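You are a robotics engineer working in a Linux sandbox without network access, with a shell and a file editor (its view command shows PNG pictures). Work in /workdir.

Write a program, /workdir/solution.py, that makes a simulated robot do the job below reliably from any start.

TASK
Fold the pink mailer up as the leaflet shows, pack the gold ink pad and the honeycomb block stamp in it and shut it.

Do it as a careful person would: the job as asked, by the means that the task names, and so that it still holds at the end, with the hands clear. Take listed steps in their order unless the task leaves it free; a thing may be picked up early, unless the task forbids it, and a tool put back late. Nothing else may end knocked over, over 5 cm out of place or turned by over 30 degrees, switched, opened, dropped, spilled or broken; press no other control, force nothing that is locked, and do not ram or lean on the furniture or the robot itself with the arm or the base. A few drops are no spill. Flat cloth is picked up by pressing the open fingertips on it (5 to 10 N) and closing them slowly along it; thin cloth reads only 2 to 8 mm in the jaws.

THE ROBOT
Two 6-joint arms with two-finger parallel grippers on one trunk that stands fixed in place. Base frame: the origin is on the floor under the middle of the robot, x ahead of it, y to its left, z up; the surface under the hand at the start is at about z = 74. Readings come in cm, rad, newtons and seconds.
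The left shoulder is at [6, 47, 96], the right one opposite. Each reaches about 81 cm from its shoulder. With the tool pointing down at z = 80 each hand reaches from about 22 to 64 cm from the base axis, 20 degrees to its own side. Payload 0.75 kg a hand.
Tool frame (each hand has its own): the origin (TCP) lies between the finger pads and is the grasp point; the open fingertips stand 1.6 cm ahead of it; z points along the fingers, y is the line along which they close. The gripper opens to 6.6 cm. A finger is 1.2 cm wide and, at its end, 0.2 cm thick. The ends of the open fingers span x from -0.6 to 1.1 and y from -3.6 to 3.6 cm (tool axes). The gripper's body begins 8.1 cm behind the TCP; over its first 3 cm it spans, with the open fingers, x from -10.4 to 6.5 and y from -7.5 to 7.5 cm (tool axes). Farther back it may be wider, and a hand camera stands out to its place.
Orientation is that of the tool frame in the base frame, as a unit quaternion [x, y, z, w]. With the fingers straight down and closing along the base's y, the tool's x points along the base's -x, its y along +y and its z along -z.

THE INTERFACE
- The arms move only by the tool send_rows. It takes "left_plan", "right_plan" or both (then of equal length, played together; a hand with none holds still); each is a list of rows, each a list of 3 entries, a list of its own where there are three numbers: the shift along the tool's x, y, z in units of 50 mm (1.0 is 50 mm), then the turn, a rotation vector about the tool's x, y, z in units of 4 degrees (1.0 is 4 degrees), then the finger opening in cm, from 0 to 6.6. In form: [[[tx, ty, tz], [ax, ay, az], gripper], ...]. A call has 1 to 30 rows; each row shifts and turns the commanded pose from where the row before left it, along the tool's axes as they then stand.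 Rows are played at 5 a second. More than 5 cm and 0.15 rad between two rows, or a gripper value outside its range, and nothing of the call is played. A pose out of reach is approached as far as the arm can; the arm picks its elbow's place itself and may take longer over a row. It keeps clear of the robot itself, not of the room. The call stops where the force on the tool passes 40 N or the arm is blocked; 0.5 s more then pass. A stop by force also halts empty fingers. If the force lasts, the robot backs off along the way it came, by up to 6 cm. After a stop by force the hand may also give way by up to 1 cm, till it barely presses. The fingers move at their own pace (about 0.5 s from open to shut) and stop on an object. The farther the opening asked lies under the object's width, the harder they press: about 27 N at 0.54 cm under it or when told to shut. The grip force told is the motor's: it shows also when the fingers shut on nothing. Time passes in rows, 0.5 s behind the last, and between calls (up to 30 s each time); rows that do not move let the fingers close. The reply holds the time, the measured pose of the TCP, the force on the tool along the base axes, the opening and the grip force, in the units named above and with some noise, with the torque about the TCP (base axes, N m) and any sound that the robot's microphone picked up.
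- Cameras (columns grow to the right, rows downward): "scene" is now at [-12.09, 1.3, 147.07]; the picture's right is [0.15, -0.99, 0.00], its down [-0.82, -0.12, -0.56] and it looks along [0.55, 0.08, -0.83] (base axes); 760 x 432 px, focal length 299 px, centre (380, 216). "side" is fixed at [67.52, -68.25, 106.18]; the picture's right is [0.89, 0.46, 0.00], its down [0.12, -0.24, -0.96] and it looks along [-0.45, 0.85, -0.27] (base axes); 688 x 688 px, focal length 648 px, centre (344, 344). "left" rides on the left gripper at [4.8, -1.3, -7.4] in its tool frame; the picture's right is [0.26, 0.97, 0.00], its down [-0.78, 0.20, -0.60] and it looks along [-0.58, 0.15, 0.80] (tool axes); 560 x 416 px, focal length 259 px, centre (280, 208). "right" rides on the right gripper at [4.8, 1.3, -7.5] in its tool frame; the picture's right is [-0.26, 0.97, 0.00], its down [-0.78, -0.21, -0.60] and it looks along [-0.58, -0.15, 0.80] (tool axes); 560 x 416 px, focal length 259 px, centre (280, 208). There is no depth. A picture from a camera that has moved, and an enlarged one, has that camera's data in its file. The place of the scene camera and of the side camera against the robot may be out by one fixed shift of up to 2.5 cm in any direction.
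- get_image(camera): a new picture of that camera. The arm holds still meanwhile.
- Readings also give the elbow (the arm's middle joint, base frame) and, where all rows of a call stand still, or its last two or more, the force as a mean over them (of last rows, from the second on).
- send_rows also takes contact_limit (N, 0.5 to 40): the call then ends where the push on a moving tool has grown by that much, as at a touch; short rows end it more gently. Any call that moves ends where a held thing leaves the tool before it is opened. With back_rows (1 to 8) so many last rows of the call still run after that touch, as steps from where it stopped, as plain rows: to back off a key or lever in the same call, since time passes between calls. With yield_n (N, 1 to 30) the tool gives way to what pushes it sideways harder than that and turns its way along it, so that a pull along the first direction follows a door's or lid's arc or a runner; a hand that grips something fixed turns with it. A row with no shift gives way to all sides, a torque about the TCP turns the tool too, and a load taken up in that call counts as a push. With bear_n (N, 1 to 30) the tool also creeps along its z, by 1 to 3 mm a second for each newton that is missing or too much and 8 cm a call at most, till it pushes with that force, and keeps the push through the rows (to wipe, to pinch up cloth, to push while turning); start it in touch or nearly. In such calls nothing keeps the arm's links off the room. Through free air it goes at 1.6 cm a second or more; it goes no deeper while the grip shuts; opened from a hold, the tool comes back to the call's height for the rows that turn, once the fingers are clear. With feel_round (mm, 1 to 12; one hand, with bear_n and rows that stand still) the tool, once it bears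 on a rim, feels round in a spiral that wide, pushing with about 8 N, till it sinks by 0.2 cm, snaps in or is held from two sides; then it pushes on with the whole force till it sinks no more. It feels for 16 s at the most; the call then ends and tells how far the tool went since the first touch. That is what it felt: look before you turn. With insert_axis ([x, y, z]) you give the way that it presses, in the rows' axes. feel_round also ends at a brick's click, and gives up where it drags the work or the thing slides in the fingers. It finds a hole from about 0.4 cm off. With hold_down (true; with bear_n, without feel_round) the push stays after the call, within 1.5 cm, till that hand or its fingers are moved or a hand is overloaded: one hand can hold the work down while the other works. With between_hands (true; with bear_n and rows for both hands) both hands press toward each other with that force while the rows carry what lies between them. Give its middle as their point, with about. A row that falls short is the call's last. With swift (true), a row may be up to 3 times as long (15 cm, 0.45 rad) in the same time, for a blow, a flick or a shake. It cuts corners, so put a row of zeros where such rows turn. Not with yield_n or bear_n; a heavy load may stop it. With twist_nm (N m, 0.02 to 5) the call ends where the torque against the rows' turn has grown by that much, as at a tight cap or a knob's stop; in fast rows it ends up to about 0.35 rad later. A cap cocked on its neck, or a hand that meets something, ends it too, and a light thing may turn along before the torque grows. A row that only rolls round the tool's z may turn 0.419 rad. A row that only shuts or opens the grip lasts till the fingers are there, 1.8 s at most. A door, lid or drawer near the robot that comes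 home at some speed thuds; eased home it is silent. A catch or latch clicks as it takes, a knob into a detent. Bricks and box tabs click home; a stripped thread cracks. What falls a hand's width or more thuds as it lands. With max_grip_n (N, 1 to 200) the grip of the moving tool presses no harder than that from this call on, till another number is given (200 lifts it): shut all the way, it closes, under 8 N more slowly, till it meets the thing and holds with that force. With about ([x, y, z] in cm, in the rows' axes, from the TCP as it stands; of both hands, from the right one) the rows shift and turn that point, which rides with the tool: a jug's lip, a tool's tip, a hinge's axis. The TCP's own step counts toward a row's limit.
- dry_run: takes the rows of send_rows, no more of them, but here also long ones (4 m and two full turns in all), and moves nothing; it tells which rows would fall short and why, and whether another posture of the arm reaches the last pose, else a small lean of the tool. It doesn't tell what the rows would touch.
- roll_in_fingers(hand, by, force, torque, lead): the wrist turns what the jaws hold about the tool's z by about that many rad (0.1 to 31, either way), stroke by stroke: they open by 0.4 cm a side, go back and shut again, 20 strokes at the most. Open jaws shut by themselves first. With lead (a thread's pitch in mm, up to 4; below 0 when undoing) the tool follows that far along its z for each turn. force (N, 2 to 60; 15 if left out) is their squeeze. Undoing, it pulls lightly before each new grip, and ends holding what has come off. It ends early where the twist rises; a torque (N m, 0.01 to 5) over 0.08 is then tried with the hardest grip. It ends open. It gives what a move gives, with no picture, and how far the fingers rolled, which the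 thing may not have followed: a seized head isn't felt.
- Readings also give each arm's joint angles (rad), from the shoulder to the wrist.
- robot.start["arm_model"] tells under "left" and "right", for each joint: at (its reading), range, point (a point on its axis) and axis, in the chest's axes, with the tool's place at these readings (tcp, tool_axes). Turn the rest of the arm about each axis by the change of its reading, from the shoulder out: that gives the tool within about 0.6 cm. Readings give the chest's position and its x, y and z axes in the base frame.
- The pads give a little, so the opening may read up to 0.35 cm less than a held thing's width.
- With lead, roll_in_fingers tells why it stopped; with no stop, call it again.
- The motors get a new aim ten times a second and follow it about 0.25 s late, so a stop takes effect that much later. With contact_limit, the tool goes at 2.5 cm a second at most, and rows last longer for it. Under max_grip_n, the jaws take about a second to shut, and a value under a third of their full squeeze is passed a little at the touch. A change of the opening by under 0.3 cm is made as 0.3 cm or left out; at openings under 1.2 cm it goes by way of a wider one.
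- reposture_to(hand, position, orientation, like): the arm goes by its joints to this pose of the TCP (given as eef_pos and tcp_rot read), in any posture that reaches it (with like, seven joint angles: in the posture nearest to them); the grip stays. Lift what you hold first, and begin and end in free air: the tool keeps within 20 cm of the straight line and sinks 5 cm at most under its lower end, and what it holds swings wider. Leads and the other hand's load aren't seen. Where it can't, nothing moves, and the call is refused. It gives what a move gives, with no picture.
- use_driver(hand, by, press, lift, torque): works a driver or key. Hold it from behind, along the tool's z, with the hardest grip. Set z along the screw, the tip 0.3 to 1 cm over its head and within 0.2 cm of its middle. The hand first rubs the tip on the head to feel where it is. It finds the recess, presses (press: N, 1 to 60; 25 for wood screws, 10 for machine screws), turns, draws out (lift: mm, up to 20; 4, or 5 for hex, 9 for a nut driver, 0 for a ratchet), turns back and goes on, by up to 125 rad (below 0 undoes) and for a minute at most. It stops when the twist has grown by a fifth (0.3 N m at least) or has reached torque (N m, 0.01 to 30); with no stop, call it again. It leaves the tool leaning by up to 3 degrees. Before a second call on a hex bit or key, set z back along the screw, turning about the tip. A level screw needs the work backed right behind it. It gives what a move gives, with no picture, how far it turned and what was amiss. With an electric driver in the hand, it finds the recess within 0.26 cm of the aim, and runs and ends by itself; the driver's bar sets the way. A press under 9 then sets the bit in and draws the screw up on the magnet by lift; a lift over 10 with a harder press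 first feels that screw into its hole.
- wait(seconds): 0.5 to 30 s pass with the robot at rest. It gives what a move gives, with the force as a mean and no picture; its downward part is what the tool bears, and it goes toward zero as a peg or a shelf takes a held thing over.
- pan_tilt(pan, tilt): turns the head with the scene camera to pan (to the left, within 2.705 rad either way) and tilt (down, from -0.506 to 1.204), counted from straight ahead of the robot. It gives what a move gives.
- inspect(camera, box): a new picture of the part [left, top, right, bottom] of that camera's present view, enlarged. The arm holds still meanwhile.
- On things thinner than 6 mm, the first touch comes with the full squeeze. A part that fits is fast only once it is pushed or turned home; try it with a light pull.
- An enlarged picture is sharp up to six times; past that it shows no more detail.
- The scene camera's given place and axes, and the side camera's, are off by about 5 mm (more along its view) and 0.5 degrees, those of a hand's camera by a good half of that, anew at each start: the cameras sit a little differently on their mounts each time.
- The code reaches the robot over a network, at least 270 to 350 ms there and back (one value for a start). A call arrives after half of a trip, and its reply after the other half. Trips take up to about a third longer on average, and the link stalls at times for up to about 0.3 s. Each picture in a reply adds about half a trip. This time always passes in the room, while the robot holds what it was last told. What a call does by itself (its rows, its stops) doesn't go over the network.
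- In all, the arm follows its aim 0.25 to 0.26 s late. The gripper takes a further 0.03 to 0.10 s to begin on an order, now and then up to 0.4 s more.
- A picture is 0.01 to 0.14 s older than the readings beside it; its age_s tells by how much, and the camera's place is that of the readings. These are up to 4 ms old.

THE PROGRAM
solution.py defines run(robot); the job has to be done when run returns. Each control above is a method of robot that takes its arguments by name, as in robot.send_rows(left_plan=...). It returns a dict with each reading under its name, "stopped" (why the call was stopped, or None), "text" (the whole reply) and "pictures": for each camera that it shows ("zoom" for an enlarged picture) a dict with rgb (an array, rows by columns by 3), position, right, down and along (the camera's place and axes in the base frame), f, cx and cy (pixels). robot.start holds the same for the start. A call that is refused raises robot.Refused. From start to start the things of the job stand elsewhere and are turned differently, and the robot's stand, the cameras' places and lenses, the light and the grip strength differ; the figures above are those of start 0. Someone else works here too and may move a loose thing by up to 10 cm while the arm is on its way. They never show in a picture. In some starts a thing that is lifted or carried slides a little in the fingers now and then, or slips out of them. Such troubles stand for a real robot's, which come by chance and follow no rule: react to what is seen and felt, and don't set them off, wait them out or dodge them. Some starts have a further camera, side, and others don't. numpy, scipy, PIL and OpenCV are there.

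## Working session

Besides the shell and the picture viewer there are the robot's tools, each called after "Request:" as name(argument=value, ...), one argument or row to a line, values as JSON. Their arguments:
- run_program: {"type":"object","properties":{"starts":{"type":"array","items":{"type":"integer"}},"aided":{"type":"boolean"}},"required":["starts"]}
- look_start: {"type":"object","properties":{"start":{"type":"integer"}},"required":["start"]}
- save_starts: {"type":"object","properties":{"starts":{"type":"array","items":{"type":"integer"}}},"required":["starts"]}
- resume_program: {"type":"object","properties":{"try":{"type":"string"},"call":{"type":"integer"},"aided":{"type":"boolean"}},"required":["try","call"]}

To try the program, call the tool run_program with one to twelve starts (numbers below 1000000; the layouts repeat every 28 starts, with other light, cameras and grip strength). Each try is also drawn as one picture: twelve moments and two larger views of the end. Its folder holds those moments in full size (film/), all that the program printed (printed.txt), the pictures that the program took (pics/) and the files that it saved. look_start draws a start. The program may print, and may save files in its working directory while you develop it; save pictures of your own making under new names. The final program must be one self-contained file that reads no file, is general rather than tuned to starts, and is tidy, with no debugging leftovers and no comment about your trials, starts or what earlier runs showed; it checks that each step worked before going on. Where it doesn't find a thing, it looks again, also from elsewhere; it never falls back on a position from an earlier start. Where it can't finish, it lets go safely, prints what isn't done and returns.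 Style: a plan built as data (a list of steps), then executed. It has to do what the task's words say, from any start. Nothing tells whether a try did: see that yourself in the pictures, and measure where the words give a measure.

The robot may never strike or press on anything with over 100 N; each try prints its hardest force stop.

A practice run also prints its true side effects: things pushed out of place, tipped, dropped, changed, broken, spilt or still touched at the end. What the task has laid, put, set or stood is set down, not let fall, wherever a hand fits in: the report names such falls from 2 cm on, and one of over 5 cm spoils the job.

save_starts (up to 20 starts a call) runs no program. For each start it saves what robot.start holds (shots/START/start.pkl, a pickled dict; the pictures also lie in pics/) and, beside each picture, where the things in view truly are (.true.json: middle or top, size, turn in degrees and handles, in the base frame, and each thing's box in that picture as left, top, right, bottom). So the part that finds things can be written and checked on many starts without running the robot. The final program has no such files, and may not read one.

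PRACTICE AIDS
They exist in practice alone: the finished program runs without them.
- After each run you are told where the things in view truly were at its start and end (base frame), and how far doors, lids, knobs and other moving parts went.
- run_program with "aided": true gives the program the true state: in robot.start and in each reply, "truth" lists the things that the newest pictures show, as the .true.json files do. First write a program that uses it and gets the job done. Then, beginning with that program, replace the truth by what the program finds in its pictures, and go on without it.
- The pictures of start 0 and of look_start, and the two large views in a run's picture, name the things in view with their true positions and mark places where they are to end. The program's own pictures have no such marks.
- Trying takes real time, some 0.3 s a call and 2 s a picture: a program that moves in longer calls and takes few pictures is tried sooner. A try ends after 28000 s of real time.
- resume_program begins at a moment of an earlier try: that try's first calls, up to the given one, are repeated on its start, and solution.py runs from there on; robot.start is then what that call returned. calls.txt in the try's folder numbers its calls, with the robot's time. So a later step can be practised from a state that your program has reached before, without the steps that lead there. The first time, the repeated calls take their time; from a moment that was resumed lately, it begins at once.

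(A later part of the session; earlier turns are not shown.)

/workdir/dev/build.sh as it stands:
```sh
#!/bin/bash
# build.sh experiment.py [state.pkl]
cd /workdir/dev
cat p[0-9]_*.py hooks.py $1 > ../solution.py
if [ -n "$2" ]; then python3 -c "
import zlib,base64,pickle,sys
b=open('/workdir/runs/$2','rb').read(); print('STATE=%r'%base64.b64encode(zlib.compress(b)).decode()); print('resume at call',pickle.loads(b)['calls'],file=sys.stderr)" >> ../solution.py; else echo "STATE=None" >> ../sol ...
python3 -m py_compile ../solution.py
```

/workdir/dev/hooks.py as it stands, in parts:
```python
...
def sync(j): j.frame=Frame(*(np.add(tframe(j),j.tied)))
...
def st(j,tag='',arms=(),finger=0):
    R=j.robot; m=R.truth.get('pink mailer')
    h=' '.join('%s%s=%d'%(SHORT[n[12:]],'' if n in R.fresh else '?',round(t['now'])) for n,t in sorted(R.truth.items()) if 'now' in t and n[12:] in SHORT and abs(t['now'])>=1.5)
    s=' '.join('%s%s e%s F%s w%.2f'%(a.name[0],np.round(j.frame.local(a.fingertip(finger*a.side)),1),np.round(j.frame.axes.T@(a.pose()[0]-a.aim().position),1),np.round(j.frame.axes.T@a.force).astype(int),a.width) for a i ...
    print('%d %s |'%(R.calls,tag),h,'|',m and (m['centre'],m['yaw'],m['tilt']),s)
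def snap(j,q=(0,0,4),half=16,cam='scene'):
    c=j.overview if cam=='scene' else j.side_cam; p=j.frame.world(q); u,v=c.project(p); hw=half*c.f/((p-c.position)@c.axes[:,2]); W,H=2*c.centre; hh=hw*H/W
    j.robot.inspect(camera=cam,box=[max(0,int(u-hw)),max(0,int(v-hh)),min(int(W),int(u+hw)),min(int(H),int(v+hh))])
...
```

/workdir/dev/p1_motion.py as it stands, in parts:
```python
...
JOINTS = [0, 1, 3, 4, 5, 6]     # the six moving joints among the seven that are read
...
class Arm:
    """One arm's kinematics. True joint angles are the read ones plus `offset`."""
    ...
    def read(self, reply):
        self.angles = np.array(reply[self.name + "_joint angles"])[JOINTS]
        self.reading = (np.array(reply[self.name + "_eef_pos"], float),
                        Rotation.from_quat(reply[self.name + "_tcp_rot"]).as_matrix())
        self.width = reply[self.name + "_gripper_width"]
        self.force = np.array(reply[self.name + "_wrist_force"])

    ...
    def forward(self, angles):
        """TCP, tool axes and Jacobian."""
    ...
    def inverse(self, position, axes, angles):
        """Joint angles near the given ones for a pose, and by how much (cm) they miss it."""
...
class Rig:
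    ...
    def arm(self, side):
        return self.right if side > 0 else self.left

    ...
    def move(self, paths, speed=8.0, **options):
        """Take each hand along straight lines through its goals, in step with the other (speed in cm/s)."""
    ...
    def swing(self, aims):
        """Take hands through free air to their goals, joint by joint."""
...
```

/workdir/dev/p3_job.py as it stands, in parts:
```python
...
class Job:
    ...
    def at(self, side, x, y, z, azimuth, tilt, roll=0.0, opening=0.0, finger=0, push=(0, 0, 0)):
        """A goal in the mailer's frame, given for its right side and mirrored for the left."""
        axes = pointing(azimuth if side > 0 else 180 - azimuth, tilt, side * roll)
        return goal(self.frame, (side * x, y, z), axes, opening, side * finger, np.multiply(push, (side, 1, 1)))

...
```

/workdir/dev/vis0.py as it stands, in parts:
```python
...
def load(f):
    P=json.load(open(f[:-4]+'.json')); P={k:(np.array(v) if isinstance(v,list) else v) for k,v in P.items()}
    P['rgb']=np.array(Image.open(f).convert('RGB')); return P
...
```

View /workdir/runs/009_start3/film.png

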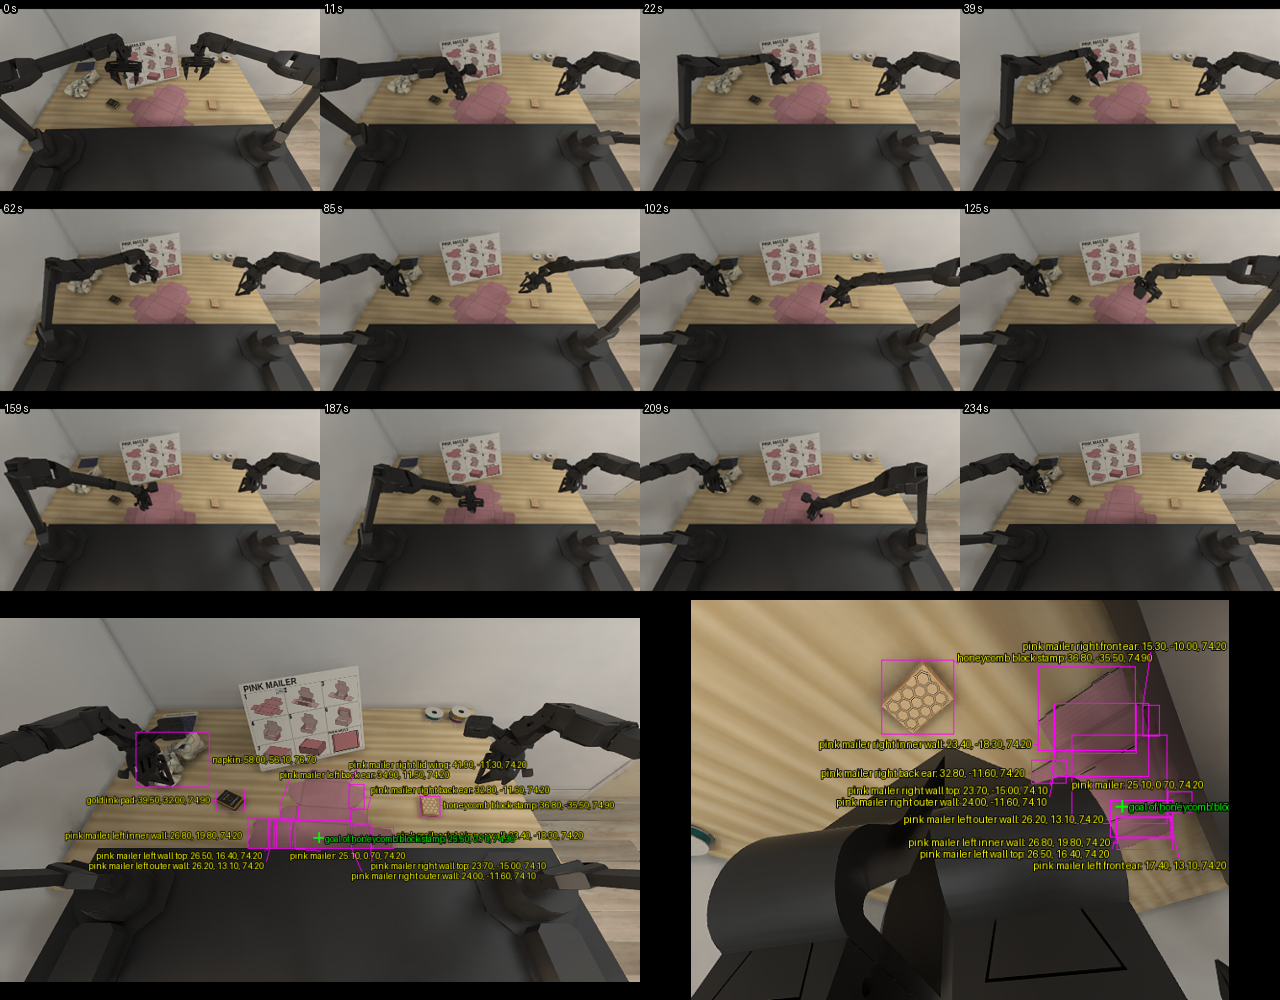

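```bash
cd /workdir/dev; cat > t9.py <<'E'
import pickle,numpy as np
exec(open('p1_motion.py').read())
np.set_printoptions(precision=2,suppress=True,linewidth=200)
log=pickle.load(open('../runs/009_start3/log.pkl','rb')); start=pickle.load(open('../shots/3/start.pkl','rb'))
for n in ('left','right'):
    A=Arm(n,start); last=None; R=[]
    for e in log:
        cmd,tg,off,lead,push,q,F,T=e[n]; q=np.array(q)[JOINTS]
        if last is not None and np.allclose(last,tg): continue
        last=tg
        qc,m=A.inverse(cmd[0],cmd[1],tg-off)
        J=A.forward(q)[2]; tau=J[:3].T@np.array(F)/100+J[3:].T@np.array(T)
        R.append((np.degrees(qc-q),np.degrees(lead),tau,np.linalg.norm(push),np.degrees(q+off-tg)))
        print(n[0],R[-1][0],R[-1][1],tau,int(R[-1][3]),R[-1][4])
E
python3 t9.py; ls ../runs/003_start26/pics/00[5-7]_zoom.png
```

```text
l [0.   0.   0.   0.   0.06 0.  ] [0. 0. 0. 0. 0. 0.] [ 0.21  0.11 -0.26  0.17 -0.33  0.03] 0 [ 0.    0.    0.    0.   -0.06  0.  ]
l [-0.05 -0.81  0.16 -0.58  0.47 -0.07] [-0.28 -0.45  0.5   0.4  -0.3  -0.4 ] [-0.06 -0.12 -1.7   0.13 -0.99  0.04] 0 [-0.22  0.36  0.34  0.97 -0.77 -0.32]
l [-0.36  0.71 -0.4   0.17 -0.38 -0.13] [ 0.28  0.45 -0.5  -0.4  -0.3   0.4 ] [-0.47  0.49  2.5  -0.24  1.47 -0.08] 0 [ 0.64 -0.26 -0.1  -0.57  0.07  0.53]
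l [-0.44  0.64  0.74  0.72 -0.5  -0.88] [-0.28  0.45  0.5   0.4  -0.3  -0.4 ] [-0.09 -1.24 -1.05  0.22 -0.02  0.02] 0 [ 0.16 -0.2  -0.23 -0.33  0.2   0.5 ]
l [ 0.24  0.41 -0.52 -0.07  0.24 -0.6 ] [ 0.28  0.45 -0.5  -0.4   0.3  -0.4 ] [ 0.04  0.49  2.51 -0.27  1.56  0.13] 0 [ 0.04  0.04  0.03 -0.33  0.06  0.2 ]
l [ 0.27 -1.31  0.69  0.28 -0.2   0.43] [ 0.28 -0.45  0.5  -0.4  -0.3   0.4 ] [ 0.3   0.73 -1.78 -0.08 -1.34 -0.04] 0 [ 0.01  0.86 -0.19 -0.68 -0.1  -0.04]
l [-0.16 -0.69  0.49  0.39 -0.23  0.01] [-0.28 -0.45  0.5   0.4  -0.3  -0.4 ] [-0.21  0.11 -2.33  0.15 -1.13 -0.14] 0 [-0.11  0.24  0.01 -0.   -0.08 -0.39]
l [-0.47  0.17 -0.28 -0.15  0.06 -0.65] [-0.28  0.45 -0.5  -0.4   0.3  -0.4 ] [ 0.91  0.35  2.56 -0.05  2.01  0.11] 0 [ 0.19  0.28 -0.22 -0.25  0.23  0.25]
l [ 0.22 -1.23  0.38 -0.08 -0.08  0.57] [ 0.28 -0.45  0.5  -0.4  -0.3   0.4 ] [-0.01 -0.19 -2.7   0.14 -1.95 -0.05] 0 [ 0.06  0.77  0.12 -0.32 -0.23 -0.17]
l [-0.18  0.16 -0.1   0.12 -0.16 -0.47] [-0.28  0.45 -0.5  -0.4   0.3  -0.4 ] [0.27 0.64 2.39 0.04 1.74 0.11] 0 [-0.1   0.29 -0.39 -0.52  0.46  0.07]
l [-0.28  0.11  0.18 -0.08 -0.33 -0.38] [-0.28  0.45 -0.5  -0.4   0.3  -0.4 ] [0.16 0.6  2.62 0.02 1.91 0.1 ] 0 [-0.    0.33 -0.67 -0.32  0.63 -0.02]
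l [-0.57 -0.29  0.27 -0.58  0.13  0.44] [-0.28 -0.45  0.5   0.4  -0.3   0.4 ] [ 0.12 -0.06 -1.63  0.11 -1.08 -0.08] 0 [ 0.29 -0.16  0.23  0.97 -0.43 -0.04]
l [-0.57 -0.17  0.16 -0.58  0.13  0.44] [-0.28 -0.45  0.5   0.4  -0.3   0.4 ] [ 0.13 -0.02 -1.62  0.07 -1.03 -0.11] 0 [ 0.29 -0.27  0.34  0.97 -0.43 -0.04]
l [ 0.09 -0.04  0.27  0.52 -0.94 -0.11] [ 0.28  0.45 -0.5   0.4  -0.3   0.4 ] [ 0.46  0.15  1.97 -0.29  1.2  -0.14] 0 [ 0.19  0.49 -0.77 -0.12  0.64  0.51]
l [ 0.2  -0.24  0.67 -0.57  0.23  0.39] [ 0.28 -0.45  0.5   0.4  -0.3  -0.4 ] [-0.05 -0.51 -1.22  0.15 -0.17  0.05] 0 [ 0.07 -0.21 -0.17  0.91 -0.52 -0.74]
l [-0.05 -1.24  0.7  -0.74  0.22  0.56] [ 0.27 -0.45  0.5  -0.4   0.3   0.4 ] [-0.45  1.3  -1.   -0.03 -0.69 -0.09] 0 [ 0.31  0.79 -0.19  0.37  0.07 -0.19]
l [-0.05 -1.28 -0.19 -0.56  0.36  0.51] [ 0.26 -0.45 -0.5  -0.4   0.3   0.4 ] [ 0.11  1.78  1.48 -0.19  0.32 -0.05] 0 [ 0.31  0.82 -0.3   0.16 -0.06 -0.11]
l [-0.31  0.13 -0.22 -1.    0.45  0.17] [-0.28 -0.45  0.5  -0.4   0.3   0.4 ] [-0.19 -0.3  -1.93  0.17 -1.14  0.07] 0 [ 0.03 -0.58  0.73  0.6  -0.15  0.24]
l [-0.19  0.3  -0.47  0.47 -0.   -0.46] [ 0.28  0.45 -0.5   0.4  -0.3  -0.4 ] [ 0.44 -0.4   1.43 -0.05  0.86  0.01] 0 [ 0.48  0.15 -0.03 -0.08 -0.3   0.08]
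l [-0.19  0.32  0.19 -1.01  0.27  1.01] [ 0.28  0.45  0.5   0.4  -0.3  -0.4 ] [ 0.4  -0.89 -0.58  0.08  0.08  0.01] 0 [ 0.47  0.12  0.31  1.36 -0.56 -1.36]
l [-0.49 -0.95  0.61  0.45  0.01 -0.56] [-0.28 -0.45  0.5   0.4  -0.3  -0.4 ] [-0.36  0.42 -2.05  0.18 -0.77  0.03] 0 [ 0.21  0.5  -0.11 -0.09 -0.31  0.21]
l [-0.54  0.5  -0.29  1.16  0.41 -1.09] [-0.28  0.45 -0.5  -0.4   0.3   0.4 ] [ 0.15 -0.46  1.43 -0.13  0.55 -0.02] 0 [ 0.26 -0.05 -0.2  -1.53 -0.11  1.46]
l [-0.43 -1.19  0.15  0.84  0.06 -0.77] [-0.28 -0.45 -0.5  -0.4   0.3   0.4 ] [ 0.07  2.35  1.23 -0.18  0.08 -0.06] 0 [ 0.14  0.73 -0.63 -1.23  0.24  1.16]
l [ 0.09 -0.16 -0.1   1.05 -0.13 -0.78] [ 0.28  0.17 -0.5  -0.4  -0.3   0.4 ] [-0.11  1.01  1.31 -0.11  0.47 -0.01] 0 [ 0.19  0.32 -0.39 -1.41 -0.17  1.14]
l [ 0.1   0.56 -0.08  1.45  0.1  -1.39] [ 0.28  0.45 -0.5   0.4  -0.3  -0.4 ] [-0.03 -0.99  0.4   0.02  0.27  0.05] 0 [ 0.19 -0.11 -0.43 -1.09 -0.4   1.04]
l [ 0.1   0.6  -0.21  0.72  0.19 -0.72] [ 0.28  0.45 -0.5   0.4  -0.3  -0.4 ] [ 0.37 -1.99  0.48 -0.01  0.51  0.01] 0 [ 0.19 -0.15 -0.29 -0.38 -0.48  0.37]
l [ 0.08 -0.6  -0.65  0.17  0.25  0.16] [ 0.27 -0.45 -0.5  -0.4   0.3   0.4 ] [-0.22  2.09  1.1  -0.15  0.08 -0.05] 0 [ 0.19  0.14  0.17 -0.55  0.04  0.23]
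l [-0.27  0.22  0.13  0.03 -0.44  0.56] [-0.28  0.45 -0.5  -0.4   0.3   0.4 ] [ 0.72  0.34  2.29  0.11  1.43 -0.04] 0 [-0.01  0.23 -0.62 -0.43  0.74 -0.16]
l [-0.26  0.33  0.97  0.63 -0.85 -0.5 ] [-0.28  0.45  0.5   0.4  -0.3  -0.4 ] [ 0.68 -1.22 -0.69  0.24  0.03  0.06] 0 [-0.01  0.11 -0.46 -0.23  0.55  0.1 ]
l [-0.23 -1.36  1.29  0.71 -0.54 -0.52] [-0.28 -0.45  0.5   0.4  -0.3  -0.4 ] [-0.24  0.48 -2.18  0.05 -1.46  0.04] 0 [-0.05  0.91 -0.79 -0.32  0.24  0.13]
l [-0.34  0.22  0.29  0.48 -0.06 -0.55] [-0.28  0.45 -0.5   0.3   0.3  -0.4 ] [0.69 0.28 2.05 0.1  1.24 0.04] 0 [ 0.06  0.23 -0.79 -0.17  0.35  0.15]
l [-0.34 -1.35  0.41 -0.11 -0.18  0.22] [-0.28 -0.45 -0.5  -0.4   0.3   0.4 ] [ 0.16  1.79  0.51 -0.04 -0.28 -0.06] 0 [ 0.06  0.88 -0.9  -0.29  0.47  0.18]
l [ 0.06  0.01  0.37  0.52 -0.38 -0.26] [ 0.28  0.45 -0.5  -0.4  -0.3   0.4 ] [ 0.46  0.06  1.54  0.07  1.04 -0.05] 0 [ 0.22  0.44 -0.86 -0.91  0.08  0.66]
l [-0.06  0.22  1.18  0.61 -0.69 -0.77] [ 0.28  0.45  0.5   0.4  -0.3  -0.4 ] [ 0.1  -1.3  -0.85  0.15 -0.11  0.06] 0 [ 0.33  0.22 -0.66 -0.22  0.39  0.37]
l [-0.06  0.18  1.13  0.77 -0.63 -0.91] [ 0.28  0.45  0.45  0.4  -0.3  -0.4 ] [ 0.06 -2.2  -0.95  0.15  0.1   0.08] 0 [ 0.33  0.26 -0.66 -0.38  0.33  0.51]
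l [ 0.06 -1.3  -0.08  0.52  0.02 -0.13] [ 0.28 -0.45 -0.5  -0.4   0.3   0.4 ] [ 0.03  1.81  1.07 -0.23  0.08 -0.12] 0 [ 0.22  0.84 -0.4  -0.92  0.27  0.53]
l [ 0.06 -1.28  0.12  0.1  -0.22  0.2 ] [ 0.28 -0.45 -0.5  -0.4   0.3   0.4 ] [ 0.08  1.94  1.1  -0.08 -0.01 -0.07] 0 [ 0.22  0.82 -0.6  -0.5   0.51  0.2 ]
l [ 0.32 -0.04  0.12 -0.77  0.05  0.28] [-0.28 -0.45  0.5   0.4   0.3  -0.4 ] [-0.03 -0.28 -1.68  0.12 -0.99  0.02] 0 [-0.6  -0.41  0.38  1.17  0.25 -0.68]
r [0. 0. 0. 0. 0. 0.] [0. 0. 0. 0. 0. 0.] [ 0.14  0.14 -0.33  0.06 -0.23  0.04] 0 [0. 0. 0. 0. 0. 0.]
r [ 0.01 -0.18  0.4  -0.18 -0.05 -0.24] [-0.28 -0.45  0.5   0.4  -0.3  -0.4 ] [ 0.05 -0.2  -2.06  0.27 -1.07  0.08] 0 [-0.28 -0.27  0.1   0.58 -0.25 -0.15]
r [ 0.09  0.61 -0.34  0.51 -0.55  0.22] [ 0.28  0.45 -0.5  -0.4  -0.3   0.4 ] [ 0.26  0.61  2.32  0.11  1.32 -0.05] 0 [ 0.19 -0.16 -0.16 -0.9   0.24  0.18]
r [-0.41  0.21  0.42 -0.47 -0.02  0.31] [-0.28  0.45  0.5   0.4  -0.3  -0.4 ] [-0.02 -1.05 -0.81  0.24  0.14  0.06] 0 [ 0.13  0.23  0.09  0.86 -0.28 -0.69]
r [-0.41  0.41 -0.24 -0.19 -0.04  0.5 ] [-0.28  0.45 -0.5  -0.4   0.3   0.4 ] [ 0.69  0.18  1.72 -0.31  0.88 -0.06] 0 [ 0.13  0.04 -0.26 -0.21  0.34 -0.11]
r [-0.37  0.37 -0.41 -0.72  0.15  0.98] [-0.28  0.45 -0.5  -0.4   0.3   0.4 ] [ 0.66  0.17  1.38 -0.25  0.74 -0.09] 0 [ 0.09  0.08 -0.08  0.32  0.14 -0.59]
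r [ 0.51 -0.51  0.46  0.25 -0.59 -0.56] [ 0.28 -0.45  0.5  -0.4  -0.3  -0.4 ] [-0.04  0.16 -2.2  -0.02 -1.19  0.14] 0 [-0.23  0.07  0.04 -0.65  0.29  0.16]
r [ 0.25 -0.61  0.09  0.86 -0.06 -1.2 ] [ 0.28 -0.45  0.5  -0.4  -0.3  -0.4 ] [ 0.29  0.37 -1.4   0.15 -0.86  0.15] 0 [ 0.03  0.16  0.41 -1.26 -0.24  0.8 ]
r [ 0.03 -0.53  0.62  1.27 -0.45 -0.57] [-0.28 -0.45  0.5   0.4  -0.3  -0.4 ] [-0.1   0.14 -2.26  0.34 -1.01  0.04] 0 [-0.31  0.08 -0.12 -0.88  0.15  0.19]
r [-0.4   0.65 -0.77 -0.16  0.4  -0.85] [-0.28  0.45 -0.5  -0.4   0.3  -0.4 ] [ 0.76  0.46  2.44 -0.08  1.52  0.1 ] 0 [ 0.11 -0.2   0.27 -0.24 -0.1   0.44]
r [ 0.25 -0.93  0.87  0.65 -0.52  0.26] [ 0.28 -0.45  0.5  -0.4  -0.3   0.4 ] [-0.3  -0.   -2.6   0.   -1.6  -0.02] 0 [ 0.03  0.48 -0.37 -1.05  0.22  0.13]
r [-0.29  0.47 -0.25  0.45 -0.29 -0.86] [-0.28  0.45 -0.5  -0.4   0.3  -0.4 ] [0.49 0.09 2.12 0.24 1.3  0.11] 0 [ 0.01 -0.03 -0.25 -0.85  0.59  0.46]
r [-0.21  0.62 -0.    0.28 -0.48 -0.61] [-0.28  0.45 -0.5  -0.4   0.3  -0.4 ] [-0.06  0.04  1.9  -0.07  1.3   0.08] 0 [-0.07 -0.18 -0.5  -0.67  0.78  0.21]
r [ 0.24  0.4  -0.   -0.35  0.15  0.96] [-0.28 -0.45  0.5   0.4   0.3   0.4 ] [-0.1  -0.4  -2.04  0.04 -1.11 -0.09] 0 [-0.51 -0.84  0.5   0.75  0.15 -0.55]
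r [ 0.19  0.87 -0.1   1.56 -0.79 -1.7 ] [ 0.28  0.45 -0.5   0.4  -0.3  -0.4 ] [ 0.12 -0.3   1.29 -0.06  0.67  0.02] 0 [ 0.09 -0.42 -0.39 -1.18  0.49  1.33]
r [-0.23  0.85 -0.42  1.54 -0.03 -1.65] [-0.28  0.45 -0.5  -0.4   0.3   0.4 ] [-0.02 -0.87  0.79 -0.05  0.33  0.02] 0 [-0.05 -0.4  -0.07 -1.88  0.33  1.99]
r [-0.23 -0.43  0.55  1.53 -0.12 -1.35] [-0.28 -0.45  0.23 -0.4   0.3   0.4 ] [-0.05  1.35 -1.01  0.04 -0.56 -0.05] 0 [-0.05 -0.02 -0.31 -1.89  0.41  1.71]
r [-0.35 -0.58 -0.24  0.68 -0.04 -0.85] [-0.28 -0.45 -0.5  -0.4   0.3   0.4 ] [-0.34  1.95  1.1  -0.23  0.02 -0.05] 0 [ 0.07  0.12 -0.25 -1.08  0.34  1.24]
r [-0.24  0.3   0.08 -0.69  0.23 -0.13] [-0.28 -0.45  0.5  -0.4   0.3   0.4 ] [-0.22 -0.3  -1.68  0.06 -0.99  0.08] 0 [-0.04 -0.76  0.42  0.29  0.07  0.54]
r [-0.13  0.53 -0.21 -0.57  0.11 -0.13] [-0.28 -0.45  0.5  -0.4   0.3   0.4 ] [ 0.05 -0.17 -1.22  0.24 -0.78  0.05] 0 [-0.15 -0.98  0.71  0.17  0.19  0.54]
r [ 0.32  0.66 -0.12  0.82 -1.11 -0.15] [ 0.28  0.45 -0.5   0.4  -0.3   0.4 ] [ 0.33 -0.54  1.3  -0.05  0.81 -0.07] 0 [-0.03 -0.21 -0.38 -0.42  0.81  0.55]
r [ 0.12  0.4   0.66  3.99 -0.7  -4.05] [ 0.26  0.45  0.5   0.4  -0.3  -0.4 ] [ 0.33 -1.74 -1.05  0.07 -0.25  0.04] 0 [ 0.14  0.03 -0.15 -3.67  0.4   3.73]
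r [-0.12 -0.75  0.88  4.5  -0.75 -4.1 ] [-0.28 -0.45  0.5   0.4  -0.3  -0.4 ] [ 0.24  1.16 -1.34  0.07 -0.5   0.03] 0 [-0.15  0.3  -0.38 -4.23  0.45  3.83]
r [-0.06  0.58 -0.31  2.36  0.02 -2.11] [-0.28  0.45 -0.5   0.4   0.3  -0.4 ] [ 0.24 -0.2   1.61 -0.06  0.63 -0.03] 0 [-0.21 -0.13 -0.19 -2.01  0.28  1.77]
r [-0.08 -0.65 -0.15  1.71 -0.47 -1.35] [-0.28 -0.45 -0.5  -0.4   0.3   0.4 ] [-0.37  2.16  1.41 -0.13  0.34 -0.05] 0 [-0.21  0.19 -0.33 -2.07  0.77  1.71]
r [ 0.64  0.64 -0.08  0.64 -0.67  0.09] [ 0.28  0.45 -0.5  -0.4   0.3   0.4 ] [-0.44 -0.56  1.55 -0.13  0.69 -0.08] 0 [-0.37 -0.19 -0.42 -1.01  0.96  0.28]
r [ 0.26  0.41  0.07  4.5  -0.73 -4.39] [ 0.28  0.45 -0.5   0.4  -0.3  -0.4 ] [ 0.28 -0.41  1.28  0.06  0.69  0.05] 0 [ 0.02  0.03 -0.57 -4.21  0.42  4.1 ]
r [ 0.27  0.71 -0.06  6.24 -0.68 -6.19] [ 0.28  0.45 -0.5   0.4  -0.3  -0.4 ] [ 0.49 -0.76  0.48  0.05  0.33  0.03] 0 [ 0.02 -0.26 -0.43 -5.98  0.38  5.94]
r [ 0.09 -0.73  0.07  1.64 -0.87 -1.27] [ 0.28 -0.45 -0.5  -0.4   0.3   0.4 ] [-0.45  2.06  1.25 -0.12  0.33 -0.06] 0 [ 0.19  0.27 -0.56 -2.02  1.16  1.64]
r [-0.38  0.47  0.01  0.9  -0.29 -0.43] [-0.28  0.45 -0.5   0.4   0.3   0.4 ] [ 0.2   0.25  2.47 -0.06  1.52 -0.08] 0 [ 0.1  -0.02 -0.51 -0.5   0.59  0.83]
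r [-0.32  0.52  0.91  0.92 -1.1  -1.09] [-0.28  0.45  0.5   0.4  -0.3  -0.4 ] [-0.06 -1.08 -0.22  0.    0.23  0.03] 0 [ 0.04 -0.08 -0.4  -0.52  0.8   0.7 ]
r [-0.36 -0.73  0.86  0.97 -0.98 -1.16] [-0.28 -0.45  0.5   0.4  -0.3  -0.4 ] [ 0.49  0.32 -2.27  0.24 -1.43  0.08] 0 [ 0.08  0.28 -0.36 -0.58  0.68  0.77]
r [-0.4   0.88 -0.39  1.02 -0.23 -1.27] [-0.28  0.45 -0.5   0.4   0.3  -0.4 ] [0.15 0.55 2.34 0.02 1.27 0.05] 0 [ 0.12 -0.43 -0.11 -0.62  0.52  0.87]
r [-0.29 -0.94 -0.04  0.48 -0.48 -0.43] [-0.28 -0.45 -0.5  -0.4   0.3   0.4 ] [ 0.26  1.6   0.69  0.03 -0.08 -0.08] 0 [ 0.01  0.48 -0.45 -0.89  0.78  0.83]
r [ 0.23  0.42  0.05  0.49 -0.63  0.09] [ 0.28  0.45 -0.5  -0.4   0.3   0.4 ] [-0.43  0.64  2.67 -0.2   1.51 -0.05] 0 [ 0.05  0.03 -0.54 -0.89  0.93  0.31]
r [ 0.22  0.62  0.51  0.97 -0.53 -1.11] [ 0.27  0.45  0.5   0.4  -0.3  -0.4 ] [-0.13 -1.25 -0.8   0.02 -0.11  0.07] 0 [ 0.05 -0.18  0.   -0.58  0.22  0.71]
r [ 0.22  0.56  0.46  1.16 -0.62 -1.23] [ 0.27  0.45  0.45  0.4  -0.3  -0.4 ] [-0.35 -0.65 -0.09 -0.05  0.17  0.05] 0 [ 0.05 -0.12  0.   -0.76  0.32  0.84]
r [-0.01 -1.21  0.22  0.82 -0.55 -0.39] [ 0.27 -0.45 -0.5  -0.4   0.3   0.4 ] [-0.86  2.05  0.82 -0.34 -0.11 -0.05] 0 [ 0.28  0.74 -0.71 -1.22  0.84  0.79]
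r [-0.13 -0.84 -0.58  0.48  0.14 -0.23] [ 0.27 -0.45 -0.5  -0.4   0.3   0.4 ] [ 0.05  2.3   1.21  0.01 -0.04 -0.04] 0 [ 0.39  0.38  0.09 -0.88  0.15  0.64]
r [-0.75  0.31  0.71 -0.34 -0.69 -1.05] [-0.28 -0.45  0.5   0.4   0.3  -0.4 ] [ 0.2  -0.24 -1.58  0.3  -0.96  0.08] 0 [ 0.48 -0.76 -0.21  0.74  0.99  0.65]
../runs/003_start26/pics/005_zoom.png
../runs/003_start26/pics/006_zoom.png
../runs/003_start26/pics/007_zoom.png
```

View /workdir/runs/003_start26/pics/005_zoom.png

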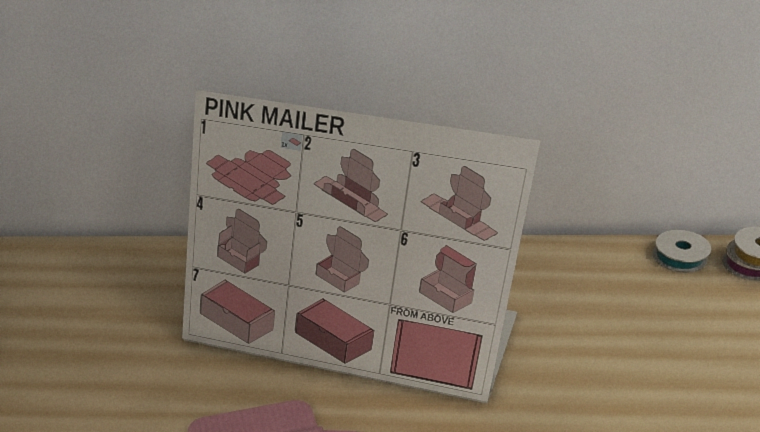

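```bash
cd /workdir/dev; cat >> hooks.py <<'E'
def step(j,arm,goals,tag,speed=5,finger=0,**k):
    for i,g in enumerate(goals):
        j.rig.move({arm:[g]},speed,**k); st(j,'%s.%d'%(tag,i),[arm],finger)
def hold(j,s,x,y,az,tilt,roll=0,force=12,opening=0):
    a=j.rig.arm(s); j.rig.swing({a:j.at(s,x,y,12,az,tilt,roll,opening)})
    j.rig.move({a:[j.at(s,x,y,2,az,tilt,roll,opening),j.at(s,x,y,0.4+0.6*np.sin(np.radians(tilt))*(roll==0),az,tilt,roll,opening,push=(0,0,-force))]},6); st(j,'hold',[a])
def both(j,q,half):
    snap(j,q,half); snap(j,q,half,'side')
E
cat > x2.py <<'E'
def experiment(j):
    R=j.rig.right; s=1; y=9.0
    hold(j,-1,5,0,170,45)
    T=lambda x,z,tilt=45,o=5,push=(0,0,0): j.at(s,x,y,z,180,tilt,90,o,-1,push)
    j.rig.swing({R:T(16.5,8)})
    step(j,R,[T(16,1.5),T(15.6,0.1,push=(0,0,-4)),T(14.4,0.1,push=(-8,0,-3)),T(14.3,1.2,push=(-7,0,0)),T(13.0,1.2),T(12,0.2,push=(0,0,-2))],'lift',4,-1)
    both(j,(10,8,2),12)
    step(j,R,[T(x,0.1,push=(0,0,-3)) for x in (10.5,9.5,8.5,7.5)],'wedge',4,-1)
    both(j,(10,8,2),12)
    step(j,R,[T(7.5,1.5)],'up',4,-1)
    both(j,(10,8,2),12)
E
./build.sh x2.py 009_start3/st_flat.pkl
```

```text
resume at call 69
```

Request:
resume_program(
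  try="009_start3",
  call=69,
  aided=true,
)

```text
start 3: the program ran to its end; ended at 182 s after 20 calls; force stops 0; side effects: parcel is still touched; picture: runs/010_start3/film.png
truly, at the start (base frame, cm): pink mailer middle [29.5, 0.7, 74.1], turned -120.0 degrees; gold ink pad middle [39.5, 32.0, 74.9], turned 152.0 degrees; pink mailer inside top [29.8, 0.5, 74.3], turned -120.0 degrees; honeycomb block stamp middle [36.8, -35.5, 74.9], turned -96.0 degrees; pink mailer right lid wing middle [39.8, -17.2, 74.1], turned to 0.0 degrees (shut 90.0, open 0.0); pink mailer right back ear middle [31.4, -13.8, 74.1], turned to 0.0 degrees (shut 90.0, open 0.0); pink mailer lid middle [44.9, -8.1, 74.1], turned to -0.0 degrees (shut 90.0, open 0.0); pink mailer left front ear middle [27.6, 15.2, 74.1], turned to -0.0 degrees (shut 90.0, open 0.0); pink mailer left outer wall middle [35.6, 11.5, 74.1], turned to -0.0 degrees (shut 90.0, open 0.0); pink mailer left wall top middle [37.3, 14.4, 74.1], turned to 0.0 degrees (shut 90.0, open 0.0); pink mailer back wall middle [37.3, -3.7, 74.1], turned to -0.0 degrees (shut 90.0, open 0.0); pink mailer left inner wall middle [39.0, 17.3, 74.1], turned to 0.0 degrees (shut 90.0, open 0.0); pink mailer tuck flap middle [52.2, -12.3, 74.1], turned to -0.0 degrees (shut 90.0, open 0.0); pink mailer right outer wall middle [23.3, -10.1, 74.1], turned to -0.0 degrees (shut 90.0, open 0.0); pink mailer right wall top middle [21.7, -13.0, 74.1], turned to 0.0 degrees (shut 90.0, open 0.0); pink mailer right inner wall middle [20.0, -15.9, 74.1], turned to 0.0 degrees (shut 90.0, open 0.0)
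truly, at the end (base frame, cm): pink mailer middle [26.9, 0.8, 74.1], turned -95.0 degrees; gold ink pad middle [39.5, 32.0, 74.9], turned 152.0 degrees; pink mailer inside top [27.3, 0.8, 74.3], turned -95.0 degrees; honeycomb block stamp middle [36.8, -35.5, 74.9], turned -96.0 degrees; pink mailer right back ear middle [34.6, -11.5, 74.2], turned to 0.3 degrees (shut 90.0, open 0.0); pink mailer left outer wall middle [28.0, 13.2, 74.1], turned to 0.0 degrees (shut 90.0, open 0.0); pink mailer back wall middle [35.8, 0.0, 74.1], turned to 0.0 degrees (shut 90.0, open 0.0); pink mailer left wall top middle [28.3, 16.5, 74.2], turned to -0.0 degrees (shut 90.0, open 0.0); pink mailer left front ear middle [19.2, 13.2, 74.2], turned to 0.0 degrees (shut 90.0, open 0.0); pink mailer right lid wing middle [43.7, -11.2, 74.2], turned to 0.1 degrees (shut 90.0, open 0.0); pink mailer front wall middle [18.0, 1.6, 74.2], turned to 0.0 degrees (shut 90.0, open 0.0); pink mailer left back ear middle [36.7, 11.6, 74.2], turned to 0.1 degrees (shut 90.0, open 0.0); pink mailer right outer wall middle [25.8, -11.5, 74.2], turned to 0.3 degrees (shut 90.0, open 0.0); pink mailer lid middle [44.6, -0.8, 74.2], turned to 0.0 degrees (shut 90.0, open 0.0); pink mailer right wall top middle [25.5, -14.9, 74.2], turned to 0.0 degrees (shut 90.0, open 0.0); pink mailer left inner wall middle [28.6, 19.9, 74.2], turned to -0.0 degrees (shut 90.0, open 0.0)
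truly, parts that move: pink mailer right lid wing turns from 90 (shut) to 0 (open) degrees: 0 at the start, 0 to 0.1 on the way, 0.1 at the end; pink mailer right back ear turns from 90 (shut) to 0 (open) degrees: 0 at the start, -0.1 to 0.3 on the way, 0.3 at the end; pink mailer lid turns from 90 (shut) to 0 (open) degrees: -0 at the start, -0 to -0 on the way, 0 at the end; pink mailer left front ear turns from 90 (shut) to 0 (open) degrees: -0 at the start, -0 to -0 on the way, 0 at the end; pink mailer left outer wall turns from 90 (shut) to 0 (open) degrees: -0 at the start, -0 to -0 on the way, 0 at the end; pink mailer left wall top turns from 90 (shut) to 0 (open) degrees: 0 at the start, 0 to 0 on the way, -0 at the end; pink mailer back wall turns from 90 (shut) to 0 (open) degrees: -0 at the start, -0 to -0 on the way, 0 at the end; pink mailer left inner wall turns from 90 (shut) to 0 (open) degrees: 0 at the start, 0 to 0 on the way, -0 at the end
71 hold |  | ([26.8, 0.9, 74.1], -96.0, 0) l[-4.8 -0.1  1. ] e[ 0.2 -0.1  0.2] F[-7 -6 21] w0.00
73 lift.0 |  | ([26.8, 0.8, 74.1], -96.0, 0) r[15.8  9.1  1.8] e[-0.1  0.1  0.3] F[ 3 -2  5] w4.99
74 lift.1 |  | ([26.8, 0.8, 74.1], -96.0, 0) r[15.8  9.   0.1] e[ 0.2 -0.   0. ] F[ 7 -5 10] w4.97
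75 lift.2 |  | ([26.8, 0.8, 74.1], -96.0, 0) r[13.4  8.9  0.7] e[-0.9 -0.1  0.6] F[ 3 -3  4] w4.99
76 lift.3 |  | ([26.8, 0.8, 74.1], -96.0, 0) r[13.4  8.8  1.8] e[-0.9 -0.2  0.6] F[-1  1 -5] w4.99
77 lift.4 |  | ([26.8, 0.8, 74.1], -96.0, 0) r[12.9  9.1  1.4] e[-0.1  0.1  0.2] F[ 5 -4  2] w4.99
78 lift.5 |  | ([26.8, 0.8, 74.1], -96.0, 0) r[12.1  9.1  0.3] e[0.1 0.1 0.1] F[ 5 -4  8] w4.97
81 wedge.0 |  | ([26.9, 0.8, 74.1], -95.0, 0) r[11.   9.6  0.4] e[0.5 0.6 0.3] F[12 -5 14] w4.97
82 wedge.1 |  | ([26.9, 0.8, 74.1], -95.0, 0) r[10.2  9.8  0.4] e[0.7 0.7 0.2] F[ 8 -2  9] w4.97
83 wedge.2 |  | ([26.9, 0.8, 74.1], -95.0, 0) r[9.2 9.9 0.4] e[0.7 0.9 0.3] F[ 9 -1  9] w4.97
84 wedge.3 |  | ([26.9, 0.8, 74.1], -95.0, 0) r[ 8.4 10.   0.4] e[0.9 1.  0.3] F[10 -3 11] w4.97
87 up.0 |  | ([26.9, 0.8, 74.1], -95.0, 0) r[7.8 9.  1.3] e[ 0.2 -0.  -0.2] F[-3  3 -6] w4.99
```

```bash
cd /workdir/dev; cat > x2.py <<'E'
def experiment(j):
    R=j.rig.right; s=1; y=8.6
    hold(j,-1,5,0,170,45); sync(j)
    T=lambda x,z,tilt=12,o=3,push=(0,0,0): j.at(s,x,y,z,180,tilt,90,o,-1,push)
    j.rig.swing({R:T(16.5,8)})
    step(j,R,[T(16,1.5),T(15.6,0.1,push=(0,0,-4)),T(14.4,0.1,push=(-8,0,-3)),T(14.3,1.2,push=(-7,0,0)),T(13.9,2.2,push=(-5,0,0)),T(13,2.2,30),T(12,1.2,45,4),T(11,0.2,45,5,push=(0,0,-2))],'lift',4,-1)
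    both(j,(10,8,2),12)
    step(j,R,[T(x,0.1,45,5,push=(0,0,-3)) for x in (10,9,8,7)],'wedge',4,-1)
    both(j,(10,8,2),12)
    step(j,R,[T(7.5,1.5,45,5)],'up',4,-1)
    both(j,(10,8,2),12)
E
./build.sh x2.py 009_start3/st_flat.pkl
```

```text
resume at call 69
```

Request:
resume_program(
  try="009_start3",
  call=69,
  aided=true,
)

```text
start 3: the program ran to its end; ended at 184 s after 22 calls; force stops 0; side effects: parcel is still touched; picture: runs/011_start3/film.png
truly, at the start (base frame, cm): pink mailer middle [29.5, 0.7, 74.1], turned -120.0 degrees; gold ink pad middle [39.5, 32.0, 74.9], turned 152.0 degrees; pink mailer inside top [29.8, 0.5, 74.3], turned -120.0 degrees; honeycomb block stamp middle [36.8, -35.5, 74.9], turned -96.0 degrees; pink mailer right lid wing middle [39.8, -17.2, 74.1], turned to 0.0 degrees (shut 90.0, open 0.0); pink mailer right back ear middle [31.4, -13.8, 74.1], turned to 0.0 degrees (shut 90.0, open 0.0); pink mailer lid middle [44.9, -8.1, 74.1], turned to -0.0 degrees (shut 90.0, open 0.0); pink mailer left front ear middle [27.6, 15.2, 74.1], turned to -0.0 degrees (shut 90.0, open 0.0); pink mailer left outer wall middle [35.6, 11.5, 74.1], turned to -0.0 degrees (shut 90.0, open 0.0); pink mailer left wall top middle [37.3, 14.4, 74.1], turned to 0.0 degrees (shut 90.0, open 0.0); pink mailer back wall middle [37.3, -3.7, 74.1], turned to -0.0 degrees (shut 90.0, open 0.0); pink mailer left inner wall middle [39.0, 17.3, 74.1], turned to 0.0 degrees (shut 90.0, open 0.0); pink mailer tuck flap middle [52.2, -12.3, 74.1], turned to -0.0 degrees (shut 90.0, open 0.0); pink mailer right outer wall middle [23.3, -10.1, 74.1], turned to -0.0 degrees (shut 90.0, open 0.0); pink mailer right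 wall top middle [21.7, -13.0, 74.1], turned to 0.0 degrees (shut 90.0, open 0.0); pink mailer right inner wall middle [20.0, -15.9, 74.1], turned to 0.0 degrees (shut 90.0, open 0.0)
truly, at the end (base frame, cm): pink mailer middle [26.9, 0.9, 74.1], turned -95.0 degrees; gold ink pad middle [39.5, 32.0, 74.9], turned 152.0 degrees; pink mailer inside top [27.3, 0.8, 74.3], turned -95.0 degrees; honeycomb block stamp middle [36.8, -35.5, 74.9], turned -96.0 degrees; pink mailer right back ear middle [34.6, -11.5, 74.2], turned to 0.3 degrees (shut 90.0, open 0.0); pink mailer left outer wall middle [28.0, 13.2, 74.1], turned to 0.0 degrees (shut 90.0, open 0.0); pink mailer back wall middle [35.8, 0.0, 74.1], turned to 0.0 degrees (shut 90.0, open 0.0); pink mailer left wall top middle [28.3, 16.6, 74.2], turned to -0.0 degrees (shut 90.0, open 0.0); pink mailer left front ear middle [19.2, 13.2, 74.2], turned to 0.0 degrees (shut 90.0, open 0.0); pink mailer right lid wing middle [43.7, -11.2, 74.2], turned to 0.1 degrees (shut 90.0, open 0.0); pink mailer front wall middle [18.0, 1.7, 74.2], turned to 0.1 degrees (shut 90.0, open 0.0); pink mailer right outer wall middle [25.7, -11.5, 74.2], turned to 0.2 degrees (shut 90.0, open 0.0); pink mailer left back ear middle [36.7, 11.6, 74.2], turned to 0.0 degrees (shut 90.0, open 0.0); pink mailer lid middle [44.5, -0.8, 74.2], turned to 0.0 degrees (shut 90.0, open 0.0); pink mailer right wall top middle [25.4, -14.9, 74.2], turned to -0.0 degrees (shut 90.0, open 0.0); pink mailer left inner wall middle [28.6, 19.9, 74.2], turned to -0.0 degrees (shut 90.0, open 0.0)
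truly, parts that move: pink mailer right lid wing turns from 90 (shut) to 0 (open) degrees: 0 at the start, 0 to 0.1 on the way, 0.1 at the end; pink mailer right back ear turns from 90 (shut) to 0 (open) degrees: 0 at the start, 0 to 0.3 on the way, 0.3 at the end; pink mailer lid turns from 90 (shut) to 0 (open) degrees: -0 at the start, -0 to -0 on the way, 0 at the end; pink mailer left front ear turns from 90 (shut) to 0 (open) degrees: -0 at the start, -0 to -0 on the way, 0 at the end; pink mailer left outer wall turns from 90 (shut) to 0 (open) degrees: -0 at the start, -0 to -0 on the way, 0 at the end; pink mailer left wall top turns from 90 (shut) to 0 (open) degrees: 0 at the start, 0 to 0 on the way, -0 at the end; pink mailer back wall turns from 90 (shut) to 0 (open) degrees: -0 at the start, -0 to -0 on the way, 0 at the end; pink mailer left inner wall turns from 90 (shut) to 0 (open) degrees: 0 at the start, 0 to 0 on the way, -0 at the end
71 hold |  | ([26.8, 0.9, 74.1], -96.0, 0) l[-4.8 -0.1  1.1] e[ 0.2 -0.1  0.2] F[-7 -5 22] w0.00
73 lift.0 |  | ([26.8, 0.9, 74.1], -96.0, 0) r[16.2  8.4  1.6] e[ 0.2 -0.2  0.1] F[ 3 -2  3] w3.00
74 lift.1 |  | ([26.8, 0.9, 74.1], -96.0, 0) r[15.9  8.5 -0.1] e[ 0.2 -0.1 -0.2] F[ 6 -5  5] w3.02
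75 lift.2 |  | ([26.8, 0.9, 74.1], -96.0, 0) r[13.4  8.8  0.6] e[-0.9  0.1  0.5] F[ 5 -2  2] w3.00
76 lift.3 |  | ([26.8, 0.9, 74.1], -96.0, 0) r[13.1  8.8  1.6] e[-1.1  0.1  0.4] F[ 1  1 -4] w3.00
77 lift.4 |  | ([26.8, 0.9, 74.1], -96.0, 0) r[13.1  8.7  2.5] e[-0.7  0.1  0.3] F[ 0  0 -5] w3.00
78 lift.5 |  | ([26.8, 0.9, 74.1], -96.0, 0) r[13.2  8.6  2.1] e[ 0.1  0.  -0.1] F[-6  4 -4] w3.00
79 lift.6 |  | ([26.8, 0.9, 74.1], -96.0, 0) r[12.1  8.6  1.6] e[0.1 0.  0.4] F[-2  0  3] w4.03
80 lift.7 |  | ([26.8, 0.9, 74.1], -96.0, 0) r[11.2  8.7  0.5] e[0.2 0.1 0.2] F[ 5 -4  4] w4.99
83 wedge.0 |  | ([26.8, 0.9, 74.1], -96.0, 0) r[10.5  9.   0.4] e[0.5 0.4 0.3] F[11 -4 11] w4.97
84 wedge.1 |  | ([26.8, 0.9, 74.1], -96.0, 0) r[9.7 9.4 0.3] e[0.7 0.7 0.2] F[11 -5 11] w4.97
85 wedge.2 |  | ([26.8, 0.9, 74.1], -96.0, 0) r[8.8 9.4 0.3] e[0.8 0.8 0.2] F[ 9 -4 10] w4.97
86 wedge.3 |  | ([26.9, 0.9, 74.1], -95.0, 0) r[7.9 9.7 0.4] e[0.8 1.1 0.3] F[11 -3 10] w4.97
89 up.0 |  | ([26.9, 0.9, 74.1], -95.0, 0) r[8.  8.8 1.2] e[ 0.5  0.2 -0.3] F[-4  4 -6] w4.99
```

```bash
cd /workdir/dev; cat > x2.py <<'E'
def experiment(j):
    R=j.rig.right; s=1; y=8.6
    hold(j,-1,5,0,170,45); sync(j)
    T=lambda x,z,tilt=12,o=3,push=(0,0,0): j.at(s,x,y,z,180,tilt,90,o,-1,push)
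    j.rig.swing({R:T(16.5,8)})
    step(j,R,[T(16,1.5),T(15.6,0.0,push=(0,0,-8)),T(14.0,0.0,push=(-2,0,-8)),T(13.2,0.0,push=(-2,0,-6)),T(13.2,1.2),T(12.9,2.2),T(12.5,2.2,30),T(12,1.2,45,4),T(11,0.2,45,5,push=(0,0,-2))],'lift',4,-1)
    both(j,(10,8,2),12)
    step(j,R,[T(x,0.1,45,5,push=(0,0,-3)) for x in (10,9,8,7)],'wedge',4,-1)
    both(j,(10,8,2),12)
    step(j,R,[T(7.5,1.5,45,5)],'up',4,-1)
    both(j,(10,8,2),12)
E
./build.sh x2.py 009_start3/st_flat.pkl
```

```text
resume at call 69
```

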